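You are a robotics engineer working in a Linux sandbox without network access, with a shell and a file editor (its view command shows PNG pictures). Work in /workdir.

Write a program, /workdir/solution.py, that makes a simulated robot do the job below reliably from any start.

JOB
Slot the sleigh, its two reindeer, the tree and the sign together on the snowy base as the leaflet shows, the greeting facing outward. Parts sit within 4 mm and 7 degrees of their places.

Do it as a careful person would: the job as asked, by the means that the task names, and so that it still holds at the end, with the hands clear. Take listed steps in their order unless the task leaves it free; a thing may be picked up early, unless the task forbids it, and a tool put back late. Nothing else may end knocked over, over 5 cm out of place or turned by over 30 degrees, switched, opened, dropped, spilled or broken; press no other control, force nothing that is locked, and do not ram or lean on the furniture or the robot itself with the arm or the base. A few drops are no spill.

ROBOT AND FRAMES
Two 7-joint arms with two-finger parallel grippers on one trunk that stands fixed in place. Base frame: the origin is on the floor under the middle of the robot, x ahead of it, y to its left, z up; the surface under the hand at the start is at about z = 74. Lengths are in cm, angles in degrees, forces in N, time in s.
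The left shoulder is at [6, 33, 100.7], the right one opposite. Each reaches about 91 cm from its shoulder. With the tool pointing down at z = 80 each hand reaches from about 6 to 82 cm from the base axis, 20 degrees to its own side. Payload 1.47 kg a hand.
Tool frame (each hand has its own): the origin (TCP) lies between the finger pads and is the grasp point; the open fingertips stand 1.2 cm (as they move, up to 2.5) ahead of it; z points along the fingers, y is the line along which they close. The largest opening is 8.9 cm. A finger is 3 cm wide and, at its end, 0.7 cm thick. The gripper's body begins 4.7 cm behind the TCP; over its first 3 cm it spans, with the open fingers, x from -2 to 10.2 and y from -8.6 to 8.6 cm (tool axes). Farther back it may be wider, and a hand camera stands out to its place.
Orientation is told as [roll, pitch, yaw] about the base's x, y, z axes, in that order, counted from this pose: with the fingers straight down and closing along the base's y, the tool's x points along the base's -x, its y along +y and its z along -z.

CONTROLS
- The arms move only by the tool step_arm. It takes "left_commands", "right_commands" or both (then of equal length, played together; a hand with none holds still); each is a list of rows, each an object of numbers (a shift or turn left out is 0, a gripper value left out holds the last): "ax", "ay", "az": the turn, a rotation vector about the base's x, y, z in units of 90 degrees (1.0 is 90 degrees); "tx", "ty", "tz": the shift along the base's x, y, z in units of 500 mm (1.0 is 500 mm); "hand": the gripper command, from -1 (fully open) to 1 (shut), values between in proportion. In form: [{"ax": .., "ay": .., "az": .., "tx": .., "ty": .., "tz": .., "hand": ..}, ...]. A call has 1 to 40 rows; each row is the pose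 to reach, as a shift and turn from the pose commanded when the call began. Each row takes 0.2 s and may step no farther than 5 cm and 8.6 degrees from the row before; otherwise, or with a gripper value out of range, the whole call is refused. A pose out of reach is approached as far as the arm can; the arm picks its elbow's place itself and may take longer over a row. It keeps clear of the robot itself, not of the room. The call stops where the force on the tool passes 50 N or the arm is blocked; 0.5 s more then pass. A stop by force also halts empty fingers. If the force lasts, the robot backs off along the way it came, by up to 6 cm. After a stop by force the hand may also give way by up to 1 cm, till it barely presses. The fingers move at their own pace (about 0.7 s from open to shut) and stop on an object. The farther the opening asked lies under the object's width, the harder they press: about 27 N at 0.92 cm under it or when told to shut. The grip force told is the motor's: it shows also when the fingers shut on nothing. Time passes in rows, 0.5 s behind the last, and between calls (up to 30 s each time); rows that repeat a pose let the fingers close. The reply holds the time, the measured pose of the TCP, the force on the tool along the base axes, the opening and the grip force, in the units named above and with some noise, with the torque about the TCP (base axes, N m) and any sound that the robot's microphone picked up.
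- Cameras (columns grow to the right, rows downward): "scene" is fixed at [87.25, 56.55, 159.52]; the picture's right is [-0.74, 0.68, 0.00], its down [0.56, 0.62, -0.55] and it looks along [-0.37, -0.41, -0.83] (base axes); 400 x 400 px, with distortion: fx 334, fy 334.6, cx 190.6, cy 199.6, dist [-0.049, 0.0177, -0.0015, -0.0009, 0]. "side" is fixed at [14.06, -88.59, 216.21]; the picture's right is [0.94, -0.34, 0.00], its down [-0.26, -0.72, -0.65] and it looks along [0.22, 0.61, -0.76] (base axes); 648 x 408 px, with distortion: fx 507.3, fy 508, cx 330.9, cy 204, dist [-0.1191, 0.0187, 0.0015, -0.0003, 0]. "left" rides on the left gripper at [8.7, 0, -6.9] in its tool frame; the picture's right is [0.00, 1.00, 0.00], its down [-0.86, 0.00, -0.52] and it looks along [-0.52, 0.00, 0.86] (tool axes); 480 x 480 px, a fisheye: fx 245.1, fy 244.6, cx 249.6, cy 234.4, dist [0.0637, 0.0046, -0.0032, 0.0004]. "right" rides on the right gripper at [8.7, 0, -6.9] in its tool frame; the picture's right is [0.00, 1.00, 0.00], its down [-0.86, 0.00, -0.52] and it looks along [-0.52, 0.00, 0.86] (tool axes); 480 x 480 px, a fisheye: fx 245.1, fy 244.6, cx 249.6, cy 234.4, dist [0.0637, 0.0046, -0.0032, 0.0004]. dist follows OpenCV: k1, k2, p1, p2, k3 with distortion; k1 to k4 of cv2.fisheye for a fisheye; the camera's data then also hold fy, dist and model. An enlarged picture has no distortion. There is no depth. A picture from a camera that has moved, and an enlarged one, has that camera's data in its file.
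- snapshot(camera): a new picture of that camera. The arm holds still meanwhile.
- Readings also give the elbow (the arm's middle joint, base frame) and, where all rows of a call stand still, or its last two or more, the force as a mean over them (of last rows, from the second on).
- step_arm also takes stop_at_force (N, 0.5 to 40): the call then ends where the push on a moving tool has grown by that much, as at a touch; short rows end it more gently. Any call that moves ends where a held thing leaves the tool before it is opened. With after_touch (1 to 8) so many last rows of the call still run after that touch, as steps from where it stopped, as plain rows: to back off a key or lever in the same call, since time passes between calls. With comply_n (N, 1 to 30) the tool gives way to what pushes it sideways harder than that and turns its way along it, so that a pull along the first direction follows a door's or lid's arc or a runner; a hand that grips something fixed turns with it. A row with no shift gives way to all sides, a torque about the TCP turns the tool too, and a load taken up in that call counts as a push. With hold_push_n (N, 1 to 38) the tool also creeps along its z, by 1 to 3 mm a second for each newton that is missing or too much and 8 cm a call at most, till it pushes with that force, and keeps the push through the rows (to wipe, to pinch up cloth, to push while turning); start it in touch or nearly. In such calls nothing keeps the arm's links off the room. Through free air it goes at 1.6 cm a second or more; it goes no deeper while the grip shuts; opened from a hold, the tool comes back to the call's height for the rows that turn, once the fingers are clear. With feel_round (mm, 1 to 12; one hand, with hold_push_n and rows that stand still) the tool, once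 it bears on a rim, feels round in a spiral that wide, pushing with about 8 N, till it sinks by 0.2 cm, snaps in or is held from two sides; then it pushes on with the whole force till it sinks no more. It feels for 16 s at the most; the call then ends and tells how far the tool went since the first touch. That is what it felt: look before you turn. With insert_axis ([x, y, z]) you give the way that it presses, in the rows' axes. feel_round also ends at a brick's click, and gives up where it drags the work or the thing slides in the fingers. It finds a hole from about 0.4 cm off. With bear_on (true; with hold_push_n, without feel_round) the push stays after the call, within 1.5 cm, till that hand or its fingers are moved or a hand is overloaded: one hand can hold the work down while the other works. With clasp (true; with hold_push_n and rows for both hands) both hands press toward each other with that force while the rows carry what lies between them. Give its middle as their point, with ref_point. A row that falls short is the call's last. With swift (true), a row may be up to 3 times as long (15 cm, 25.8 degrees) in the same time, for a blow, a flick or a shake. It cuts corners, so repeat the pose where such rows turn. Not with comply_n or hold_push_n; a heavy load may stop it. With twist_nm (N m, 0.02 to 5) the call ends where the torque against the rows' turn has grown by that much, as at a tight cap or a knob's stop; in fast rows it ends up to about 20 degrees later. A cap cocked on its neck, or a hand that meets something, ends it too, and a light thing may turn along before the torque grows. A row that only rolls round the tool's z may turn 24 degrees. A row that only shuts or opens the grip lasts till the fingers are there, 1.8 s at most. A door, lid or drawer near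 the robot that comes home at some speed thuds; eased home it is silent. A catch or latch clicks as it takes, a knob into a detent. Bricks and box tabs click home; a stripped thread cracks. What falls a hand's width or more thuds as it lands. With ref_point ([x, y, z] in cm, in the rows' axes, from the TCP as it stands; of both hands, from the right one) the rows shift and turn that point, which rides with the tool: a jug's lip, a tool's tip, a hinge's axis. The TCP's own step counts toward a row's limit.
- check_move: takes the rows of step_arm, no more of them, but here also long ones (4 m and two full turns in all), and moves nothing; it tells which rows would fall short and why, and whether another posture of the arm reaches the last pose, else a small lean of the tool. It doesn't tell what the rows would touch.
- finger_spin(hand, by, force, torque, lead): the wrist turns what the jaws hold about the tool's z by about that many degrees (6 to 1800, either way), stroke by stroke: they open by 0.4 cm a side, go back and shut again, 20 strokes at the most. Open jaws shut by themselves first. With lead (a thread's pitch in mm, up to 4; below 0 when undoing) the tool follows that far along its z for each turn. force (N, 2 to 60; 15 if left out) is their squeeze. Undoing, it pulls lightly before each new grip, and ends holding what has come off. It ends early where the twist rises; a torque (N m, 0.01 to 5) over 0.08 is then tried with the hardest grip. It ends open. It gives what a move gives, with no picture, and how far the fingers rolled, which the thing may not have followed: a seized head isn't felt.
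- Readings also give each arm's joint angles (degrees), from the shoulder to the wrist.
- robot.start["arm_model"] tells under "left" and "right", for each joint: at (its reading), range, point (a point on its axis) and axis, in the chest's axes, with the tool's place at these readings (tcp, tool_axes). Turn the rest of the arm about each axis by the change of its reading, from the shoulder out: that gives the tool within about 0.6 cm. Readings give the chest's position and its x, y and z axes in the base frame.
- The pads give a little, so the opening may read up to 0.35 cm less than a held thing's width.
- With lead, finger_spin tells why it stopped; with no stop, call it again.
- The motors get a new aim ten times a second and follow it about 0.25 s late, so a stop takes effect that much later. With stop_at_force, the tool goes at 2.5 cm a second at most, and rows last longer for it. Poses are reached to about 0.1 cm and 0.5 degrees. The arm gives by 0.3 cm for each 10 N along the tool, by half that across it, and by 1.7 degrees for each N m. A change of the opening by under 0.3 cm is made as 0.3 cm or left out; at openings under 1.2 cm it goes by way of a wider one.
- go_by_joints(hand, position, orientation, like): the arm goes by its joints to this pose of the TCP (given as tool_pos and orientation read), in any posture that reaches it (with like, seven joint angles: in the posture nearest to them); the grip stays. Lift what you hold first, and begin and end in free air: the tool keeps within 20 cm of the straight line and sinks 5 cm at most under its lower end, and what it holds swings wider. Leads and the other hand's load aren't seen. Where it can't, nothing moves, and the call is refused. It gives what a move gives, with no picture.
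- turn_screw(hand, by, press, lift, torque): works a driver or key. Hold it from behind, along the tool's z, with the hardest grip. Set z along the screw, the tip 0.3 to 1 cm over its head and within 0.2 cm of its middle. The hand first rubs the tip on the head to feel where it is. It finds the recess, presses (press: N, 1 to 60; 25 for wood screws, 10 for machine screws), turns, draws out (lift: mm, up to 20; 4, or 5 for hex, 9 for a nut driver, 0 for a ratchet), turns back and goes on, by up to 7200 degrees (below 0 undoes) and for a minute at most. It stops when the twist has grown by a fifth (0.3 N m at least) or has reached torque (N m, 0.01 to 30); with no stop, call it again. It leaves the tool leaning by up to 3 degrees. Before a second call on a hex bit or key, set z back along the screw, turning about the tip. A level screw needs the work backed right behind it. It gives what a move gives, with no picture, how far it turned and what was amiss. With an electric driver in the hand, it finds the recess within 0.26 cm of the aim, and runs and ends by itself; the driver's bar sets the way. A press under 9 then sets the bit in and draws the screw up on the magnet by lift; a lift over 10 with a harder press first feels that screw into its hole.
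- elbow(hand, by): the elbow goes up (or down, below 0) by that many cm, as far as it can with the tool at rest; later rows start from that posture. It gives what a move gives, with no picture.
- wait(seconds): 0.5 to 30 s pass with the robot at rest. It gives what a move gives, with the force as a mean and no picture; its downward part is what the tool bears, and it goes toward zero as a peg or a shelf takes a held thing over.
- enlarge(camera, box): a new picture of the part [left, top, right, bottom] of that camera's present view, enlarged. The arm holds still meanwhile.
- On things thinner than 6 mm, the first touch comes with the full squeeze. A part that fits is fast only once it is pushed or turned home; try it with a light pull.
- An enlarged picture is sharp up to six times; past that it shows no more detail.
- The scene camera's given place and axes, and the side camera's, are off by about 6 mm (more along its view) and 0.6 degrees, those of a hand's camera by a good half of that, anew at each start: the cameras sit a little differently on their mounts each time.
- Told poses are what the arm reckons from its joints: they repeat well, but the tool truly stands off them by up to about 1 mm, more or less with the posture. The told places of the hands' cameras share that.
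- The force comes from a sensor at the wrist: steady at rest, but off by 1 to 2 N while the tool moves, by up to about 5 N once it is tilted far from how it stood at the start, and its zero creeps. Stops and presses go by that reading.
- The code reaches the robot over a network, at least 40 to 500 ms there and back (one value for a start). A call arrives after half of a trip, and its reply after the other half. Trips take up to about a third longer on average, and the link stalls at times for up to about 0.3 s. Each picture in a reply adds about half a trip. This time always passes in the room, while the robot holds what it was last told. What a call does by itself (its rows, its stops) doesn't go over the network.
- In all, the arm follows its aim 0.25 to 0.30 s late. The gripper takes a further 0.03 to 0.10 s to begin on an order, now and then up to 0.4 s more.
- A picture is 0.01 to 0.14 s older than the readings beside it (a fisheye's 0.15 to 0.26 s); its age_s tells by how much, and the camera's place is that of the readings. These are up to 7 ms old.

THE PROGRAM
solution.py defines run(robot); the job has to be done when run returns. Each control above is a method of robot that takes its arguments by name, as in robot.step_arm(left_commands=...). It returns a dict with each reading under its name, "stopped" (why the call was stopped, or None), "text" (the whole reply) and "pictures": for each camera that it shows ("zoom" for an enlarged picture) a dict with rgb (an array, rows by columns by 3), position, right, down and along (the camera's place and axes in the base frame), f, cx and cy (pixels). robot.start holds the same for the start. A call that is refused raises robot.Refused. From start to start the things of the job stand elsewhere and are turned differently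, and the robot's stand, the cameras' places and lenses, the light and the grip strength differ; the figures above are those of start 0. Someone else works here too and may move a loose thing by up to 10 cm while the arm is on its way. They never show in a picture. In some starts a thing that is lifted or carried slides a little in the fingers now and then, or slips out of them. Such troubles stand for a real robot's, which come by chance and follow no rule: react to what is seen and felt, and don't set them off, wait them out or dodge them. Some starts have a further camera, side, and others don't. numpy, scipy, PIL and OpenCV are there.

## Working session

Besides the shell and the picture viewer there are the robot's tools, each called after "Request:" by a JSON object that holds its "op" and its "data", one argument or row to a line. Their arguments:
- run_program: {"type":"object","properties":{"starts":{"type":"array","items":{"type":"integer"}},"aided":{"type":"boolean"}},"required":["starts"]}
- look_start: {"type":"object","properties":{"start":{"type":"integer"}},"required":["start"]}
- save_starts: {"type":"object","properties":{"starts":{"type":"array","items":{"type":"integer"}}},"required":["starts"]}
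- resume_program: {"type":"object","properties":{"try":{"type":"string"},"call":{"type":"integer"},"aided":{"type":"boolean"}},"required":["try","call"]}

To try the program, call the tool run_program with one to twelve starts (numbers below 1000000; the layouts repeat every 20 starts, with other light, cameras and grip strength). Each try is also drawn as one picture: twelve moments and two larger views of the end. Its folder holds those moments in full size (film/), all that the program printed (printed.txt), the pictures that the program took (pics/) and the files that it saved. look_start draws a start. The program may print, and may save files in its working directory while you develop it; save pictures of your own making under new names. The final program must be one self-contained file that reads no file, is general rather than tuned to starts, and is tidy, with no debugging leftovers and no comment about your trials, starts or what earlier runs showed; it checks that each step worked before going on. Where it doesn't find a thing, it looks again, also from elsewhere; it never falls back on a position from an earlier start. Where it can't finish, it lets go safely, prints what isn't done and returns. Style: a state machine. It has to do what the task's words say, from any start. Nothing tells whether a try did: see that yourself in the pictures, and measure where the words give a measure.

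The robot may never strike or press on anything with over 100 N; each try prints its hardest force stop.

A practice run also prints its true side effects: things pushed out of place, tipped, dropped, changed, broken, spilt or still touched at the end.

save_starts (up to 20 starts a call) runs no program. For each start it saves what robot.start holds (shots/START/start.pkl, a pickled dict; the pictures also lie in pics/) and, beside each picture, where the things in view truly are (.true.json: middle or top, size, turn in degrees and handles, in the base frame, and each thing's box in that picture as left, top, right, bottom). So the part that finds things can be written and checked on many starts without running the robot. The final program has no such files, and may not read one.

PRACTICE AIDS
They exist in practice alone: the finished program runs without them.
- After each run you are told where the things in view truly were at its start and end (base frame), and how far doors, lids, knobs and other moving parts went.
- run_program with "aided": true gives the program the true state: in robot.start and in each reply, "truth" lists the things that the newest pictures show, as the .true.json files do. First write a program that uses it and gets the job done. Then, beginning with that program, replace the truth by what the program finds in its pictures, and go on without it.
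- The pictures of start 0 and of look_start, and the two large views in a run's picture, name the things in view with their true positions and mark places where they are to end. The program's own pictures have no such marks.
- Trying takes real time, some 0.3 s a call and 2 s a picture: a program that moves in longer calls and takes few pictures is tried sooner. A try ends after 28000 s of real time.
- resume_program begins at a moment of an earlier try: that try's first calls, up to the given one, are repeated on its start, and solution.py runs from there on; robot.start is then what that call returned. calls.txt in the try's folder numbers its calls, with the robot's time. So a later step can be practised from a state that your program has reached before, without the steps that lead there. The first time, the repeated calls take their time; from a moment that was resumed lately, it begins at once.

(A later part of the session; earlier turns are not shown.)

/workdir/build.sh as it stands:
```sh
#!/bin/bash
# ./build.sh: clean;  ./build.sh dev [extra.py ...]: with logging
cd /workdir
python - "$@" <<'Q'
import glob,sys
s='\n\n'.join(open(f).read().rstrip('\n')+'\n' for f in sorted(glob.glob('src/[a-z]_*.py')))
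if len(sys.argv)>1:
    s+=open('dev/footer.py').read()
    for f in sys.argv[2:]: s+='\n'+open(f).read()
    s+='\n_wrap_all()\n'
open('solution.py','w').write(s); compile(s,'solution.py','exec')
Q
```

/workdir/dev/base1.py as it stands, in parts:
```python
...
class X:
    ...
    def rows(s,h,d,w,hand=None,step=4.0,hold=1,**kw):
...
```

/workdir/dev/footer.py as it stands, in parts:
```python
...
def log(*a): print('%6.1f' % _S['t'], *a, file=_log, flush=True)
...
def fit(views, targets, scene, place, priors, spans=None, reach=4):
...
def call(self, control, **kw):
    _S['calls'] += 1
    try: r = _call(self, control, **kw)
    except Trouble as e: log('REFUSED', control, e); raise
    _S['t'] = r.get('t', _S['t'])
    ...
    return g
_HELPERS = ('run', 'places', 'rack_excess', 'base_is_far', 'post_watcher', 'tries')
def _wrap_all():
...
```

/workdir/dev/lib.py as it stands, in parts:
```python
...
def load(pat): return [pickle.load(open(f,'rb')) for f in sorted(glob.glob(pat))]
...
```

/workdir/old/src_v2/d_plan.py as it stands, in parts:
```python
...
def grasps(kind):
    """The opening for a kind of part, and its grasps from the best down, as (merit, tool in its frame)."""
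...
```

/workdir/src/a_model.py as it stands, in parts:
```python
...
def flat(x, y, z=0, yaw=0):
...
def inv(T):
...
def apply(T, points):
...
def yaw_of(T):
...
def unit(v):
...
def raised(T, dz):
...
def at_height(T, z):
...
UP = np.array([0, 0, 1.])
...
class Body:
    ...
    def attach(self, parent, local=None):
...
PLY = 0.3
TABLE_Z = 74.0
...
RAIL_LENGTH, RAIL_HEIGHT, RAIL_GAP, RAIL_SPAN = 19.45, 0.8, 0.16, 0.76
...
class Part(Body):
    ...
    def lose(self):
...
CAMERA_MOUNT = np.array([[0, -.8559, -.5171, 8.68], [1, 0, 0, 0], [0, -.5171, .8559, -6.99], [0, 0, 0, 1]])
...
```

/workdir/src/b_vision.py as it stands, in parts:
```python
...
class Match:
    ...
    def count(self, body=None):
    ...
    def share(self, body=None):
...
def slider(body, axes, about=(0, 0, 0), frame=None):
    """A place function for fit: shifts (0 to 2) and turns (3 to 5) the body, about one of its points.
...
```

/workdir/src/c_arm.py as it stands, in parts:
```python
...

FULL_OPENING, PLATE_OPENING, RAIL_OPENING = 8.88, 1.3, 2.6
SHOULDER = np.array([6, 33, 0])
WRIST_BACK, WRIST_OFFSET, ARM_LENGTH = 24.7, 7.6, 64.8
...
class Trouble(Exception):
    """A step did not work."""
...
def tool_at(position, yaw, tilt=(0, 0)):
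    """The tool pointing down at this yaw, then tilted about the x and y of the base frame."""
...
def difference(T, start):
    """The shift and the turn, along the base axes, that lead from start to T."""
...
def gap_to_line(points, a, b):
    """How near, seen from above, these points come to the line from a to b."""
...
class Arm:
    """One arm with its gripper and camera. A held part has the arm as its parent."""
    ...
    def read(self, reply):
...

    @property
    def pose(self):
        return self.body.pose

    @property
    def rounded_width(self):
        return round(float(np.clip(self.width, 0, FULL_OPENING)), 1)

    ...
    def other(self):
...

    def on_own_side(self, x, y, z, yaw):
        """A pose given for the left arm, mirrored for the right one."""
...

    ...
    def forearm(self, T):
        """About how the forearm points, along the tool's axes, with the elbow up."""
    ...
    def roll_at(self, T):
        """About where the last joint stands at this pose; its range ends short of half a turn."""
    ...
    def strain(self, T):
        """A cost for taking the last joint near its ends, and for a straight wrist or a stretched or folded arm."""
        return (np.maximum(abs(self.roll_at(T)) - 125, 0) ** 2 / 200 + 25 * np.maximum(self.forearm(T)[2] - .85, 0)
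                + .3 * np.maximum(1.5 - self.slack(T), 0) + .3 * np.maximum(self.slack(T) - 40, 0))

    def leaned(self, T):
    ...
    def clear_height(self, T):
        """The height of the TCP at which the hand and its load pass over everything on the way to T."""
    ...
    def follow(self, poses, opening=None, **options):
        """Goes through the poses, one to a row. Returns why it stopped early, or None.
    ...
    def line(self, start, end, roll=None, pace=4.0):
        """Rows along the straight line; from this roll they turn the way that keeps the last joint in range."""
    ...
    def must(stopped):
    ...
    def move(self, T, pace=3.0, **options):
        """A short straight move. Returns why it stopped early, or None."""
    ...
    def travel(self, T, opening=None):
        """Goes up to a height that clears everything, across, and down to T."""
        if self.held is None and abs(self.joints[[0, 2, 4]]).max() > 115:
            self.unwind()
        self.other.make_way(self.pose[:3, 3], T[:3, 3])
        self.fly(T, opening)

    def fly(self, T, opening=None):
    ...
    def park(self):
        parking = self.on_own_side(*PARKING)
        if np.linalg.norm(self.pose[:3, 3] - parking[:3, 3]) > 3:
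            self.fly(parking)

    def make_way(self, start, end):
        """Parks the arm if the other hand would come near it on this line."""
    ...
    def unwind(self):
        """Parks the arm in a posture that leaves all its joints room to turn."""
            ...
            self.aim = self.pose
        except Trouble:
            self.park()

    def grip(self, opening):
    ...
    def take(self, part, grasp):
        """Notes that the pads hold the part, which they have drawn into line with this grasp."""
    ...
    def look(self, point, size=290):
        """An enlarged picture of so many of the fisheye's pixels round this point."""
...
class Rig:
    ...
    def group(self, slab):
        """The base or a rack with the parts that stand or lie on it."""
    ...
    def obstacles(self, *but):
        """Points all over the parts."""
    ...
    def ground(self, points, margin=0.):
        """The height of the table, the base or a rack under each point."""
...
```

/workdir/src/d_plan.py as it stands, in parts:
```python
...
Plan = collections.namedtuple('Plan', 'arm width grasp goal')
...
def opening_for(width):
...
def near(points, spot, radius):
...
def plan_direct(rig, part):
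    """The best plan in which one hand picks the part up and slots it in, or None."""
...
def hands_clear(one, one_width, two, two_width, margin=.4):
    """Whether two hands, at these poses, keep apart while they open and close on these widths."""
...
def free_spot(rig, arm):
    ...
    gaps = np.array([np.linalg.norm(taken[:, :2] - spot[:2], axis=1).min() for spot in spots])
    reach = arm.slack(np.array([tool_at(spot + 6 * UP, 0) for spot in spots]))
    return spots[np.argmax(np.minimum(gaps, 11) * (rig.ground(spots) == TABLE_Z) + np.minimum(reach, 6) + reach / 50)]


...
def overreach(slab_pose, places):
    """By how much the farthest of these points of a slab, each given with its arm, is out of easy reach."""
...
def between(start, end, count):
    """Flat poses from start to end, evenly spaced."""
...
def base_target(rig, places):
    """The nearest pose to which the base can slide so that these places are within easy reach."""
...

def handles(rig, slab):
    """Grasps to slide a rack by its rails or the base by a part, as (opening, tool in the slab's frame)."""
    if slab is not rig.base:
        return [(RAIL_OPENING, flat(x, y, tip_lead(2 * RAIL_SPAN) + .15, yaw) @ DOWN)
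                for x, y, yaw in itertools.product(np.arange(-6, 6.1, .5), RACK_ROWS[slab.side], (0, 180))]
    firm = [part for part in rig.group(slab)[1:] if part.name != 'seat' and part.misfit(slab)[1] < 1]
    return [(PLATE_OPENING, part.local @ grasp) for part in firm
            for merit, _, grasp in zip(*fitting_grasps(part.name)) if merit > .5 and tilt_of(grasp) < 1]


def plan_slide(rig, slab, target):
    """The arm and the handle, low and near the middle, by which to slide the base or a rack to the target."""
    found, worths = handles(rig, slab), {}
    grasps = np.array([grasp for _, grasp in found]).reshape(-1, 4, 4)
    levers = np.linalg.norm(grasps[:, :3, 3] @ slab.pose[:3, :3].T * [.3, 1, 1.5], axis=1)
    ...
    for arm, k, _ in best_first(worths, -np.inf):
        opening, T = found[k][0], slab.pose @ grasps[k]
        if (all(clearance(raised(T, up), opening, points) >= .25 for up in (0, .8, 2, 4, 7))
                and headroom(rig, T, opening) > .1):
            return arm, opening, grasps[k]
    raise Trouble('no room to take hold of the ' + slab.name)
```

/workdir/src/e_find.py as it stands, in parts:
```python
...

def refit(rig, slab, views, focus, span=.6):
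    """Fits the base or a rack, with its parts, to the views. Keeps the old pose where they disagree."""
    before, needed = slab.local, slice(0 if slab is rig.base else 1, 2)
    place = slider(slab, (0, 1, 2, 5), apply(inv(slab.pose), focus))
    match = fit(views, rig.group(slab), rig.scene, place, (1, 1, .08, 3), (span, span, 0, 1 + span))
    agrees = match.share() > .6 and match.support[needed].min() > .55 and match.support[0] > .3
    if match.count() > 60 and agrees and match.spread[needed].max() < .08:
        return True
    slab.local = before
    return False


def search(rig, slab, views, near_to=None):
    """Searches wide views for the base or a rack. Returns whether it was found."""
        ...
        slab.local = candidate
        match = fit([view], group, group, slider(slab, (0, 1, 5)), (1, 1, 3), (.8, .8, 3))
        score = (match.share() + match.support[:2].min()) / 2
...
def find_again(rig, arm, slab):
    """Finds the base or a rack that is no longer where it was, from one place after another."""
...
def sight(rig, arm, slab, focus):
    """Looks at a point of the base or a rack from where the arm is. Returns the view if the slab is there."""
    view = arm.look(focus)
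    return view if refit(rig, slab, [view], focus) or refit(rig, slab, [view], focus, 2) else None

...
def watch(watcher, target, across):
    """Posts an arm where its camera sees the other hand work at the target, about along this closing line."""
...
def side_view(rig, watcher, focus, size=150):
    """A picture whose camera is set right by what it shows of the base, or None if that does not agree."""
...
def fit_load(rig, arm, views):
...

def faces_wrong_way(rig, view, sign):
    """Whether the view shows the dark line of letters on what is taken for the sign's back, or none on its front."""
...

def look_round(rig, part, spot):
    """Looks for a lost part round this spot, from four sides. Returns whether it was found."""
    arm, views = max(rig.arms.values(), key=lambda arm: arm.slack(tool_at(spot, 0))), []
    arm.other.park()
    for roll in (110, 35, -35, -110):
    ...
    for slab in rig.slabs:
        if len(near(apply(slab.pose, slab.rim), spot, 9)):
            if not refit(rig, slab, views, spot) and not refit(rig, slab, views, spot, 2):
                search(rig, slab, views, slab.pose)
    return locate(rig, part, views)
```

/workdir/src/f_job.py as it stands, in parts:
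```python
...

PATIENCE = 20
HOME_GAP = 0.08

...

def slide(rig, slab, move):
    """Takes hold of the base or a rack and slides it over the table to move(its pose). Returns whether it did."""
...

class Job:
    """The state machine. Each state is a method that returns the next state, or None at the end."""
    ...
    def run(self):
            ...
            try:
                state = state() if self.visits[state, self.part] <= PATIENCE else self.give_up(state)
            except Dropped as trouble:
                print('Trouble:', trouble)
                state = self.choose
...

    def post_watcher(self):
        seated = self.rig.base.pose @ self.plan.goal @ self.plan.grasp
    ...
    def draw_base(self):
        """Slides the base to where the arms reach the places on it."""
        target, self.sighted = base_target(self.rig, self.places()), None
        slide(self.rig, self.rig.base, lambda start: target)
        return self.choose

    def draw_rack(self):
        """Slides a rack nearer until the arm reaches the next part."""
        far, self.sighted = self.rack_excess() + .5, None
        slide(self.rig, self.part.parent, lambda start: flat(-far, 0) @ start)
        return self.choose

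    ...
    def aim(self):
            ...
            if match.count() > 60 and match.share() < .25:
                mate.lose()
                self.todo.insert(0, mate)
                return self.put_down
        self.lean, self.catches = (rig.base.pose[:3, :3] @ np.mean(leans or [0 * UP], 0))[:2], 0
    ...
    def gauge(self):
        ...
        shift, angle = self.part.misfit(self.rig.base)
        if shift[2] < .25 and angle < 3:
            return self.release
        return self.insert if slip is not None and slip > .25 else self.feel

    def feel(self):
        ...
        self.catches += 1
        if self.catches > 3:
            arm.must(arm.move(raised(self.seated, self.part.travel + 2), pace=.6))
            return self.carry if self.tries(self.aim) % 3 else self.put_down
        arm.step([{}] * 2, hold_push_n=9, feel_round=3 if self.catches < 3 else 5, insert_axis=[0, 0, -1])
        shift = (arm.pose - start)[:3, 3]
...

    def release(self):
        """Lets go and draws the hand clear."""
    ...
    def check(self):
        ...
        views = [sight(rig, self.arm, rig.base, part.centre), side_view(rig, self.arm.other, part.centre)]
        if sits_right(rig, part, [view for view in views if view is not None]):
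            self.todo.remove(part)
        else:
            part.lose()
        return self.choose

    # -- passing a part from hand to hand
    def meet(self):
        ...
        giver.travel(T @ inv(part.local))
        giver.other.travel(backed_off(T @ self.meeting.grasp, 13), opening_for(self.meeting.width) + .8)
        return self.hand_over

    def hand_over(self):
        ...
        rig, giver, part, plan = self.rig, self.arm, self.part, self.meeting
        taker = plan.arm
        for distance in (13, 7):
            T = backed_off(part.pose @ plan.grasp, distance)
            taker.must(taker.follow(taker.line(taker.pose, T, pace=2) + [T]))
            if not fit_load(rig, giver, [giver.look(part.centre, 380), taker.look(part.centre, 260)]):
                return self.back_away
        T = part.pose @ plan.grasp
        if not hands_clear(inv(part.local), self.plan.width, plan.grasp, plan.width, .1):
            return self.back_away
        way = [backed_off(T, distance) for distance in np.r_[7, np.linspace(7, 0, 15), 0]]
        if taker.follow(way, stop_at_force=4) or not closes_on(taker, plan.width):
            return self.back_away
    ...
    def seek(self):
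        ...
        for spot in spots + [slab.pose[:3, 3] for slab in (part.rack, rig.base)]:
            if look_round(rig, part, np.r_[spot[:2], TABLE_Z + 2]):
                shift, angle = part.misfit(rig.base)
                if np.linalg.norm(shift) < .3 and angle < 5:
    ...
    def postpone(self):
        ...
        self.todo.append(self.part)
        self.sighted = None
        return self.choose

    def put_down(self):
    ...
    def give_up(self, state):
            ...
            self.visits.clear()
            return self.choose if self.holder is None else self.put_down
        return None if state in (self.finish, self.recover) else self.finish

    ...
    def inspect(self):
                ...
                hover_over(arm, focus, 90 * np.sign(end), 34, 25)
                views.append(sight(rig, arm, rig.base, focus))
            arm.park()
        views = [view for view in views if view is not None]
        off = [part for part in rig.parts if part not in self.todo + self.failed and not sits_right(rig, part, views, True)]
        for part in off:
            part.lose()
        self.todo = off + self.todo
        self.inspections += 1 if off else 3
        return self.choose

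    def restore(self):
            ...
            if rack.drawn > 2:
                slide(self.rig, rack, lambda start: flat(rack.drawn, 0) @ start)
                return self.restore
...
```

```bash
cd /workdir; export PYTHONDONTWRITEBYTECODE=1; cp -r src old/src_v3a; python - <<'Q'
def sub(p,a,b,n=1):
    s=open(p).read(); assert s.count(a)>=1,(p,a); assert n==0 or s.count(a)==n,(p,a,s.count(a)); open(p,'w').write(s.replace(a,b))
c='src/c_arm.py'
sub(c,'''        """A cost for taking the last joint near its ends, and for a straight wrist or a stretched or folded arm."""
        return (np.maximum(abs(self.roll_at(T)) - 125, 0) ** 2 / 200 + 25 * np.maximum(self.forearm(T)[2] - .85, 0)
                + .3 * np.maximum(1.5 - self.slack(T), 0) + .3 * np.maximum(self.slack(T) - 40, 0))
''','''        """A cost for a last joint near its ends, a straight wrist, and an arm that is stretched, folded or drawn in."""
        span, slack = self.span(T), self.slack(T)
        excesses = [np.maximum(abs(self.roll_at(T)) - 125, 0) ** 2 / 200, 25 * (self.forearm(T)[2] - .85), .3 * (1.5 - slack),
                    .4 * (slack - 41), .5 * (20 - np.hypot(span[..., 0], span[..., 1])), .6 * (4 - span[..., 0])]
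        return np.maximum(excesses, 0).sum(0)
''')
sub(c,'''        if self.held is None and abs(self.joints[[0, 2, 4]]).max() > 115:
            self.unwind()
        self.other''','''        if self.is_wound:
            self.unwind()
        self.other''')
sub(c,'''    def on_own_side(''','''    @property
    def is_wound(self):
        """Whether the empty arm has got into a posture with joints near their ends."""
        return self.held is None and (abs(self.joints[[0, 1, 2, 4]]) > [115, 90, 115, 115]).any()

    def on_own_side(''')
sub(c,'''        if np.linalg.norm(self.pose[:3, 3] - parking[:3, 3]) > 3:
            self.fly(parking)
''','''        if self.is_wound:
            self.unwind()
        elif np.linalg.norm(self.pose[:3, 3] - parking[:3, 3]) > 3:
            self.fly(parking)
''')
sub(c,'''        except Trouble:
            self.park()
''','''        except Trouble:
            self.fly(parking)
''')
d='src/d_plan.py'
sub(d,'''    reach = arm.slack(np.array([tool_at(spot + 6 * UP, 0) for spot in spots]))
    return spots[np.argmax(np.minimum(gaps, 11) * (rig.ground(spots) == TABLE_Z) + np.minimum(reach, 6) + reach / 50)]
''','''    slack = arm.slack(np.array([tool_at(spot + 4 * UP, 0) for spot in spots]))
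    awkward = np.maximum(abs(slack - 22) - 16, 0) + np.maximum(rig.edge + 14 - spots[:, 0], 0) / 2
    return spots[np.argmax(np.minimum(gaps, 11) * (rig.ground(spots) == TABLE_Z) - awkward - abs(slack - 22) / 50)]
''')
sub(d,'''as (opening, tool in the slab's frame)."""
    if slab is not rig.base:
        return [(RAIL_OPENING, flat(''','''as (that body, tool in the slab's frame)."""
    if slab is not rig.base:
        return [(slab, flat(''')
sub(d,"return [(PLATE_OPENING, part.local @ grasp) for part in firm","return [(part, part.local @ grasp) for part in firm")
sub(d,'''    """The arm and the handle, low and near the middle, by which to slide the base or a rack to the target."""
    found, worths = handles(rig, slab), {}
''','''    """The arm, the body and the grasp, low and near the middle, by which to slide the base or a rack to the target."""
    found, worths, opening = handles(rig, slab), {}, opening_for(handle_width(slab))
''')
sub(d,"opening, T = found[k][0], slab.pose @ grasps[k]","T = slab.pose @ grasps[k]")
sub(d,"return arm, opening, grasps[k]","return (arm, *found[k])")
sub(d,"def handles(rig, slab):","def handle_width(slab):\n    return PLY if slab.name == 'base' else 2 * RAIL_SPAN\n\n\ndef handles(rig, slab):")
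sub(c,"FULL_OPENING, PLATE_OPENING, RAIL_OPENING = 8.88, 1.3, 2.6","FULL_OPENING, PLATE_OPENING = 8.88, 1.3")
e='src/e_find.py'
sub(e,'''    """Fits the base or a rack, with its parts, to the views. Keeps the old pose where they disagree."""
    before, needed = slab.local, slice(0 if slab is rig.base else 1, 2)
    place = slider(slab, (0, 1, 2, 5), apply(inv(slab.pose), focus))
    match = fit(views, rig.group(slab), rig.scene, place, (1, 1, .08, 3), (span, span, 0, 1 + span))
    agrees = match.share() > .6 and match.support[needed].min() > .55 and match.support[0] > .3
    if match.count() > 60 and agrees and match.spread[needed].max() < .08:
        return True
    slab.local = before
    return False
''','''    """Fits the base or a rack to the views, with its parts or else bare. Keeps the old pose where they disagree."""
    before, needed = slab.local, slice(0 if slab is rig.base else 1, 2)
    for targets, span in itertools.product((rig.group(slab), [slab]), (.6, 2)):
        place = slider(slab, (0, 1, 2, 5), apply(inv(slab.pose), focus))
        match = fit(views, targets, rig.scene, place, (1, 1, .08, 3), (span, span, 0, 1 + span))
        agrees = match.share() > .6 and match.support[needed].min() > .55 and match.support[0] > .3
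        if match.count() > 60 and agrees and match.spread[needed].max() < .08:
            return True
        slab.local = before
    return False
''')
sub(e,"def refit(rig, slab, views, focus, span=.6):","def refit(rig, slab, views, focus):")
sub(e,"match = fit([view], group, group, slider(slab, (0, 1, 5)), (1, 1, 3), (.8, .8, 3))","match = fit([view], group if near_to is None else [slab], group, slider(slab, (0, 1, 5)), (1, 1, 3), (.8, .8, 3))")
sub(e,"return view if refit(rig, slab, [view], focus) or refit(rig, slab, [view], focus, 2) else None","return view if refit(rig, slab, [view], focus) else None")
sub(e,'''        if len(near(apply(slab.pose, slab.rim), spot, 9)):
            if not refit(rig, slab, views, spot) and not refit(rig, slab, views, spot, 2):
                search(rig, slab, views, slab.pose)
    return locate(rig, part, views)
''','''        if len(near(apply(slab.pose, slab.rim), spot, 9)) and not refit(rig, slab, views, spot):
            search(rig, slab, views, slab.pose)
    return views
''')
sub(e,'''def look_round(rig, part, spot):
    """Looks for a lost part round this spot, from four sides. Returns whether it was found."""
    arm, views = max(rig.arms.values(), key=lambda arm: arm.slack(tool_at(spot, 0))), []
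''','''def look_round(rig, spot):
    """Views of this spot from four sides; the base and the racks in them are found anew."""
    spot = np.r_[max(spot[0], rig.edge + 4), spot[1], TABLE_Z + 2]
    slacks = {arm: arm.slack(tool_at(spot + 17 * UP, 0)) for arm in rig.arms.values()}
    arm, views = max(slacks, key=lambda arm: slacks[arm] if slacks[arm] < 45 else 45 - slacks[arm]), []
''')
sub(e,'''def faces_wrong_way(''','''def knocked_off(rig, views):
    """The parts on the base that the views plainly show to be out of their places."""
    match = fit(views, rig.group(rig.base), rig.scene, slider(rig.base, (0, 1)), (.01, .01))
    mounted = [part for part in rig.group(rig.base)[1:] if part.local is part.goal]
    return [part for part in mounted
            if match.count(part) > 80 and match.share(part) < .3 and not sits_right(rig, part, views, True)]


def faces_wrong_way(''')
f='src/f_job.py'
s=open(f).read()
a=s.index('def slide(rig, slab, move):'); b=s.index('class Job:')
s=s[:a]+'''def take_hold(rig, arm, slab, grasp):
    """Closes the fingers on the base's part or the rack's rails. Returns False if the slab is no longer there."""
    T = slab.pose @ grasp
    arm.other.park()
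    arm.travel(at_height(beside(arm, T, 4.5), arm.clear_height(T)), opening_for(handle_width(slab)))
    if not sight(rig, arm, slab, apply(slab.pose, grasp[:3, 3] * [1, 1, 0])):
        find_again(rig, arm, slab)
        return False
    top = near(rig.obstacles(), T[:3, 3], 3)[:, 2].max(initial=slab.pose[2, 3] + RAIL_HEIGHT)
    lower_onto(arm, slab.pose @ grasp, top)
    if not closes_on(arm, handle_width(slab)):
        raise Trouble('the fingers found no hold on the ' + slab.name)
    return True


def drag(arm, slab, target):
    """Slides the base or a rack, which the hand holds, over the table to the target."""
    start, grasp = slab.pose, inv(slab.pose) @ arm.aim
    shift, turn = difference(target, start)
    path = between(start, target, int(np.linalg.norm(shift) / .45 + abs(turn[2]) / 1.5) + 2)
    try:
        arm.follow([T @ grasp for T in path + path[-1:]], stop_at_force=20)
    finally:
        moved = arm.pose @ inv(grasp)
        slab.local = flat(*moved[:2, 3], start[2, 3], yaw_of(moved))
        slab.drawn += start[0, 3] - moved[0, 3]


def shift_rack(rig, rack, distance):
    """Slides a rack away from the robot by this distance, and finds where it then stands."""
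    arm, _, grasp = plan_slide(rig, rack, flat(distance, 0) @ rack.pose)
    if take_hold(rig, arm, rack, grasp):
        drag(arm, rack, flat(distance, 0) @ rack.pose)
        withdraw(arm, opening_for(handle_width(rack)))
        if not sight(rig, arm, rack, apply(rack.pose, grasp[:3, 3] * [1, 1, 0])):
            find_again(rig, arm, rack)


'''+s[b:]
open(f,'w').write(s)
sub(f,'''        """Slides the base to where the arms reach the places on it."""
        target, self.sighted = base_target(self.rig, self.places()), None
        slide(self.rig, self.rig.base, lambda start: target)
        return self.choose
''','''        """Slides the base to where the arms reach the places on it, by a part that is then checked like a new one."""
        rig, base = self.rig, self.rig.base
        target, self.sighted = base_target(rig, self.places()), None
        arm, part, grasp = plan_slide(rig, base, target)
        if not take_hold(rig, arm, base, grasp):
            return self.choose
        self.part, self.plan = part, Plan(arm, PLY, inv(part.local) @ grasp, part.goal)
        self.todo.insert(0, part)
        self.lean, self.catches = (0, 0), 0
        arm.take(part, self.plan.grasp)
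        drag(arm, base, target)
        self.post_watcher()
        return self.gauge if sight(rig, arm, base, apply(base.pose, part.goal[:3, 3])) else self.lift
''')
sub(f,'''        far, self.sighted = self.rack_excess() + .5, None
        slide(self.rig, self.part.parent, lambda start: flat(-far, 0) @ start)
''','''        self.sighted = None
        shift_rack(self.rig, self.part.parent, -self.rack_excess() - .5)
''')
sub(f,"slide(self.rig, rack, lambda start: flat(rack.drawn, 0) @ start)","shift_rack(self.rig, rack, rack.drawn)")
sub(f,'''        if shift[2] < .25 and angle < 3:
            return self.release
''','''        if abs(shift[:2]).max() > .7:
            return self.lift
        if shift[2] < .25 and angle < 3:
            return self.release
''')
sub(f,'''        if self.catches > 3:
            arm.must(arm.move(raised(self.seated, self.part.travel + 2), pace=.6))
            return self.carry if self.tries(self.aim) % 3 else self.put_down
''','''        if self.catches > 3:
            return self.lift
''')
sub(f,'''    def release(self):''','''    def lift(self):
        """Draws a part that will not go home out again, to aim anew or, after that, to take it afresh."""
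        arm = self.arm
        height = self.seated[2, 3] + self.part.travel + 2
        arm.must(arm.move(at_height(arm.aim, max(height, arm.aim[2, 3])), pace=.6))
        return self.carry if self.tries(self.lift) % 3 else self.put_down

    def release(self):''')
sub(f,'''        if sits_right(rig, part, [view for view in views if view is not None]):
            self.todo.remove(part)
        else:
            part.lose()
        return self.choose
''','''        views = [view for view in views if view is not None]
        if sits_right(rig, part, views):
            self.todo.remove(part)
        else:
            part.lose()
        self.redo(knocked_off(rig, views))
        return self.choose
''')
sub(f,'''    def post_watcher(self):''','''    def redo(self, parts):
        """Puts parts that have left their places back at the head of the list."""
        for part in parts:
            part.lose()
        self.todo = [part for part in parts if part not in self.todo] + self.todo

    def post_watcher(self):''')
sub(f,'''                mate.lose()
                self.todo.insert(0, mate)
''','''                self.redo([mate])
''')
sub(f,'''        for part in off:
            part.lose()
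        self.todo = off + self.todo
''','''        self.redo(off)
''')
sub(f,'''                views.append(sight(rig, arm, rig.base, focus))
''','''                if not views and not sight(rig, arm, rig.base, focus):
                    find_again(rig, arm, rig.base)
                    return self.inspect
                views.append(side_view(rig, arm, focus, 260))
''')
sub(f,'''            if look_round(rig, part, np.r_[spot[:2], TABLE_Z + 2]):
                shift''','''            views = look_round(rig, spot)
            self.redo(knocked_off(rig, views))
            if locate(rig, part, views):
                shift''')
sub(f,'''        giver.other.travel(backed_off(T @ self.meeting.grasp, 13), opening_for(self.meeting.width) + .8)
''','''        lookout = beside(giver.other, backed_off(T @ self.meeting.grasp, 13), 12 if self.plan.width == PLY else 0)
        giver.other.travel(lookout, opening_for(self.meeting.width) + .8)
''')
sub(f,'''        taker = plan.arm
        for distance in (13, 7):
            T = backed_off(part.pose @ plan.grasp, distance)
            taker.must(taker.follow(taker.line(taker.pose, T, pace=2) + [T]))
            if not fit_load(rig, giver, [giver.look(part.centre, 380), taker.look(part.centre, 260)]):
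                return self.back_away
        T = part.pose @ plan.grasp
        if not hands_clear(inv(part.local), self.plan.width, plan.grasp, plan.width, .1):
            return self.back_away
''','''        taker = plan.arm
        views = [giver.look(part.centre, 380), taker.look(part.centre, 260)]
        if not fit_load(rig, giver, views):
            return self.back_away
        ways = [backed_off(part.pose @ plan.grasp, distance) for distance in (12, 7)]
        taker.must(taker.follow(taker.line(taker.pose, ways[0], pace=2) + taker.line(*ways, pace=2) + ways[1:]))
        if not (fit_load(rig, giver, views + [taker.look(part.centre, 260)])
                and hands_clear(inv(part.local), self.plan.width, plan.grasp, plan.width, .1)):
            return self.back_away
        T = part.pose @ plan.grasp
''')
sub(f,"PATIENCE = 20\n","PATIENCE, RECOVERIES, FAILURES = 20, 5, 3\n")
sub(f,'''            try:
                state = state() if self.visits[state, self.part] <= PATIENCE else self.give_up(state)
''','''            patient = self.tries(state) <= (RECOVERIES if state == self.recover else PATIENCE)
            try:
                state = state() if patient else self.give_up(state)
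''')
sub(f,'''            return self.choose if self.holder is None else self.put_down
        return None''','''            if len(self.failed) < FAILURES:
                return self.choose if self.holder is None else self.put_down
        return None''')
sub('dev/footer.py',"'post_watcher', 'tries')","'post_watcher', 'tries', 'redo')")
sub('dev/footer.py',"    _S['calls'] += 1\n","    _S['calls'] += 1\n    if _S['calls'] > _S.get('cap', 1000): raise SystemExit('call cap')\n")
Q
./build.sh dev; cat dev/p1.py
```

```text
from lib import *
for k in OUTLINES:
    t=time.time(); m,w,g=fitting_grasps(k); t1=time.time(); m2,w2,g2=fetching_grasps(k); e=w2>PLY
    print(k,len(m),'%.2f'%m.max(),(m>.1).sum(),'%.1fs'%(t1-t),'| edge',e.sum(),'%.2f'%m2[e].max(),'flat',(abs(g2[e][:,2 if k=='seat' else 1,2])>.99).sum(),'pinch',(~e).sum(),'%.2f'%m2[~e].max(),'%.1fs'%(time.time()-t1))
for run,n in (('012_start23',12),('012_start22',14),('012_start28',14)):
    g,v=rec(run,n)
    for p in g.parts:
        t=time.time(); pl=plan_direct(g,p); a=pl.arm; T=g.base.pose@pl.goal@pl.grasp
        o=a.other; got=[]; o.travel=got.append; watch(o,T[:3,3],T[:3,1]); W=got[0] if got else o.pose; o.body.local=W; look=unit((T-W@CAMERA_MOUNT)[:3,3]*[1,1,0])
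        print(p.name,pl.grasp[:3,3],'tilt %d'%tilt_of(pl.grasp),'rolls %d %d'%(a.roll_at(p.pose@pl.grasp),a.roll_at(T)),'slack %.1f'%a.slack(T),'%.1fs'%(time.time()-t),'| watch',W[:3,3].round(),'roll %d slack %d strain %.1f askew %d'%(o.roll_at(W),o.slack(W),o.strain(W),np.degrees(np.arccos(abs(look@T[:3,1])))))
        p.attach(g.base,pl.goal)
    break
```

```bash
cd /workdir/dev; export PYTHONDONTWRITEBYTECODE=1; ls ../shots/3 ../shots/3/pics; python - <<'Q'
import json
d=json.load(open('/workdir/shots/3/pics/'+sorted(f for f in __import__('os').listdir('/workdir/shots/3/pics') if 'true' in f)[0])); print(str(d)[:700])
Q
ls *.py | tr '\n' ' '; grep -l "shots" *.py
```

```text
../shots/3:
pics
start.pkl

../shots/3/pics:
000_left.json
000_left.png
000_left.true.json
000_right.json
000_right.png
000_right.true.json
000_scene.json
000_scene.png
000_scene.true.json
000_side.json
000_side.png
000_side.true.json
{'time_s': 0.0, 'things': [{'name': 'snowy base', 'centre': [61.8, 0.8, 74.8], 'size': [38.0, 14.0, 1.6], 'yaw': -44.0, 'tilt': 0, 'foot_top_z': [74.0, 75.6], 'box': [93, 163, 262, 319]}, {'name': 'sleigh wall', 'centre': [65.7, 32.5, 80.5], 'size': [17.8, 10.3, 0.3], 'yaw': -91.0, 'tilt': 90, 'foot_top_z': [75.3, 85.6], 'box': [286, 281, 396, 325]}, {'name': 'seat bearer', 'centre': [48.2, 38.1, 76.5], 'size': [6.6, 2.3, 0.3], 'yaw': -91.0, 'tilt': 90, 'foot_top_z': [75.3, 77.6], 'box': [363, 199, 404, 206]}, {'name': 'sleigh wall', 'centre': [70.1, 32.4, 80.5], 'size': [17.8, 10.3, 0.3], 'yaw': -91.0, 'tilt': 90, 'foot_top_z': [75.3, 85.6], 'box': [283, 300, 341, 332]}, {'name': 'seat bear
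ba0.py ba1.py ba2.py ba3.py base0.py base1.py chk1.py e1.py footer.py ins.py kin0.py l0.py l1.py l2.py l3.py l4.py l5.py lib.py look1.py o2.py o3.py outl.py p1.py p2.py raw.py reach1.py show.py stitch.py sum.py t1.py t2.py t3.py t4.py t5.py t6.py t7.py t8.py t9.py vis0.py wallo.py x1.py x2.py x3.py x4.py z1.py chk1.py
l3.py
lib.py
look1.py
reach1.py
t3.py
t4.py
t5.py
t6.py
```

```bash
cd /workdir/dev; export PYTHONDONTWRITEBYTECODE=1; cat >> lib.py <<'Q'

def layout(n):
    """a Job whose slabs stand as in shots/n"""
    class R(Rb): start=pickle.load(open(f'/workdir/shots/{n}/start.pkl','rb'))
    j=Job(R()); g=j.rig; th=json.load(open(f'/workdir/shots/{n}/pics/000_scene.true.json'))['things']
    get=lambda k:[t for t in th if k in t['name']][0]
    b=get('snowy'); g.base.local=flat(*b['centre'][:2],75.6,b['yaw'])
    for side,key,ix in (('left','backrest',5),('right','sleigh seat',4)):
        t=get(key); p=g.parts[ix]; T=flat(0,0,0,t['yaw']); c=apply(T@p.home,p.middle)
        g.racks[side].local=flat(t['centre'][0]-c[0],t['centre'][1]-c[1],75.3,t['yaw'])
    g.edge=21; return j,g
Q
cat > p3.py <<'Q'
from lib import *
for n in map(int,sys.argv[1:]):
    j,g=layout(n); out=[]; b0=np.r_[g.base.pose[:2,3],yaw_of(g.base.pose)]
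    for k,p in enumerate(g.parts):
        j.part=p
        if j.rack_excess()>.5: p.rack.local=flat(-j.rack_excess()-.5,0)@p.rack.local
        j.plan=pl=plan_direct(g,p)
        if pl is None: out.append('%d NOPLAN'%k); p.attach(g.base,p.goal); j.todo.remove(p); continue
        if j.base_is_far(): g.base.local=base_target(g,j.places()); j.plan=pl=plan_direct(g,p); out.append('slide%d'%k)
        a=pl.arm; T=g.base.pose@pl.goal@pl.grasp
        o=a.other; got=[]; o.travel=got.append; watch(o,T[:3,3],T[:3,1]); W=got[0] if got else o.pose; o.body.local=W; look=unit((T-W@CAMERA_MOUNT)[:3,3]*[1,1,0])
        ask=np.degrees(np.arccos(abs(look@unit(T[:3,1]*[1,1,0])))); gap=gap_to_line(apply(W,[[0,0,0],[0,0,-WRIST_BACK]]),a.shoulder,T[:3,3])
        if ask>62 or o.strain(W)>1.5 or gap<17 or a.strain(raised(T,3))>1: out.append('%d:ask%d st%.1f gap%d/w%.1f'%(k,ask,o.strain(W),gap,a.strain(raised(T,3))))
        p.goal=pl.goal; p.attach(g.base,pl.goal); j.todo.remove(p)
    print(n,b0.round(),np.r_[g.base.pose[:2,3],yaw_of(g.base.pose)].round(),' | '.join(out),flush=True)
Q
(python p3.py $(seq 0 9) > ../tmp/a.txt &  python p3.py $(seq 10 19) > ../tmp/b.txt; wait); cat ../tmp/a.txt ../tmp/b.txt
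```

```text
0 [54. 12. -1.] [45.  5. -8.] slide1
1 [ 52. -12.  22.] [ 52. -12.  22.] 
2 [61. 12. 11.] [43.  5.  4.] slide1
3 [ 62.   1. -44.] [ 56.  -1. -44.] slide1
4 [ 56.  -5. 149.] [ 44.  -3. 156.] slide1
5 [52. -4. 72.] [52. -4. 72.] 
6 [  65.    6. -162.] [  55.    9. -162.] slide1
7 [51.  1. 17.] [47. -2. 17.] slide1
8 [ 52.  -3. 163.] [ 46.  -0. 163.] slide1
9 [59. 13. 19.] [44.  1. 19.] slide1
10 [  52.   11. -147.] [  52.   11. -147.] 
11 [58.  8. 27.] [46. -2. 27.] slide1
12 [61. 14. 96.] [ 42.  11. 110.] slide1 | slide13
13 [  59.   16. -180.] [  52.   16. -180.] slide1
14 [ 55.  -6. 147.] [ 46.   1. 147.] slide1
15 [52. -8.  0.] [52. -8.  0.] 
16 [ 52.  14. -18.] [ 45.   8. -18.] slide1
17 [59.  2. -9.] [50. -3. -9.] slide1
18 [  47.   12. -127.] [  47.   12. -127.] 
19 [51. -4. -1.] [50. -5. -1.] slide1
```

```bash
cd /workdir; export PYTHONDONTWRITEBYTECODE=1; cat > dev/ed.py <<'Q'
def sub(p,a,b,n=1):
    p='/workdir/'+({'a':'src/a_model.py','b':'src/b_vision.py','c':'src/c_arm.py','d':'src/d_plan.py','e':'src/e_find.py','f':'src/f_job.py'}.get(p,p))
    s=open(p).read(); assert s.count(a)>=1,(p,a); assert n==0 or s.count(a)==n,(p,a,s.count(a)); open(p,'w').write(s.replace(a,b))
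Q
cd dev; python - <<'Q'
from ed import sub
sub('d','''    return arm.strain(raised(rig.base.pose @ goal @ grasps, part.travel + 1))
''','''    hovers = raised(rig.base.pose @ goal @ grasps, part.travel + 1)
    return arm.strain(hovers) + np.minimum(2 * np.maximum(1.2 - arm.slack(hovers), 0), 2)
''')
sub('f','''        """Whether sliding the base helps: for all places once it has a first part to hold it by, later for the next."""
        base, places = self.rig.base, self.places()
        mounted = len(self.rig.parts) - len(self.todo + self.failed)
        urgent = places if mounted == 1 else places[:1]
        excess = overreach(base.pose, urgent)
        return (mounted > 0 and self.tries(self.draw_base) < 3 and excess > (.5 if mounted == 1 else 1.5)
                and overreach(base_target(self.rig, places), urgent) + 1 < excess)
''','''        """Whether sliding the base helps: for all places once it has a first part to hold it by, later at need."""
        base, places, plan = self.rig.base, self.places(), self.plan
        mounted = len(self.rig.parts) - len(self.todo + self.failed)
        if mounted == 0 or self.tries(self.draw_base) >= 3:
            return False
        if mounted > 1 and plan.goal is not None:
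            if plan.arm.slack(raised(base.pose @ plan.goal @ plan.grasp, self.part.travel + 1)) > 1:
                return False
        urgent = places if mounted == 1 else places[:1]
        excess = overreach(base.pose, urgent)
        return excess > 1 and overreach(base_target(self.rig, places), urgent) + 1 < excess
''')
Q
cat > h_drop.py <<'Q'
# practice harness: lets parts fall on the way, to exercise the recovery
_travel = Arm.travel; _H = dict(done=set())
_S['cap'] = 1500
def _htravel(self, T, opening=None):
    if 'rng' not in _H:
        st = self.rig.robot.start; _H['rng'] = np.random.default_rng(int(st['pictures']['left']['rgb'].astype(int).sum()) % 100000)
        _H['set'] = {k for k in range(19) if _H['rng'].random() < .4}; log('DROPSET', _H['set'])
    if self.held is not None and _S.get('state') == 'carry' and _S['part'] in _H['set'] - _H['done']:
        _H['done'].add(_S['part']); a = _H['rng'].uniform(-.15, 1.0)
        self.other.make_way(self.pose[:3, 3], T[:3, 3])
        up = at_height(self.pose, self.clear_height(T)); rows = self.line(self.pose, up, pace=3); over = self.line(up, at_height(T, up[2, 3]), self.joints[6])
        self.follow(rows[:max(1, int(len(rows) * (1 + a / .15)))] if a < 0 else rows + over[:int(a * len(over)) + 1])
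        w = self.held_width; self.grip(w + 1); self.grip(0)
    return _travel(self, T, opening)
Arm.travel = _htravel
Q
(python p3.py 12 13 6 > ../tmp/a.txt &  python p3.py 19 3 17 > ../tmp/b.txt; wait); cat ../tmp/a.txt ../tmp/b.txt; cd ..; ./build.sh dev dev/h_drop.py
```

```text
12 [61. 14. 96.] [ 43.  13. 103.] slide1
13 [  59.   16. -180.] [  52.   16. -180.] slide1
6 [  65.    6. -162.] [  55.    9. -162.] slide1
19 [51. -4. -1.] [50. -5. -1.] slide1
3 [ 62.   1. -44.] [ 56.  -1. -44.] slide1
17 [59.  2. -9.] [50. -3. -9.] slide1
```

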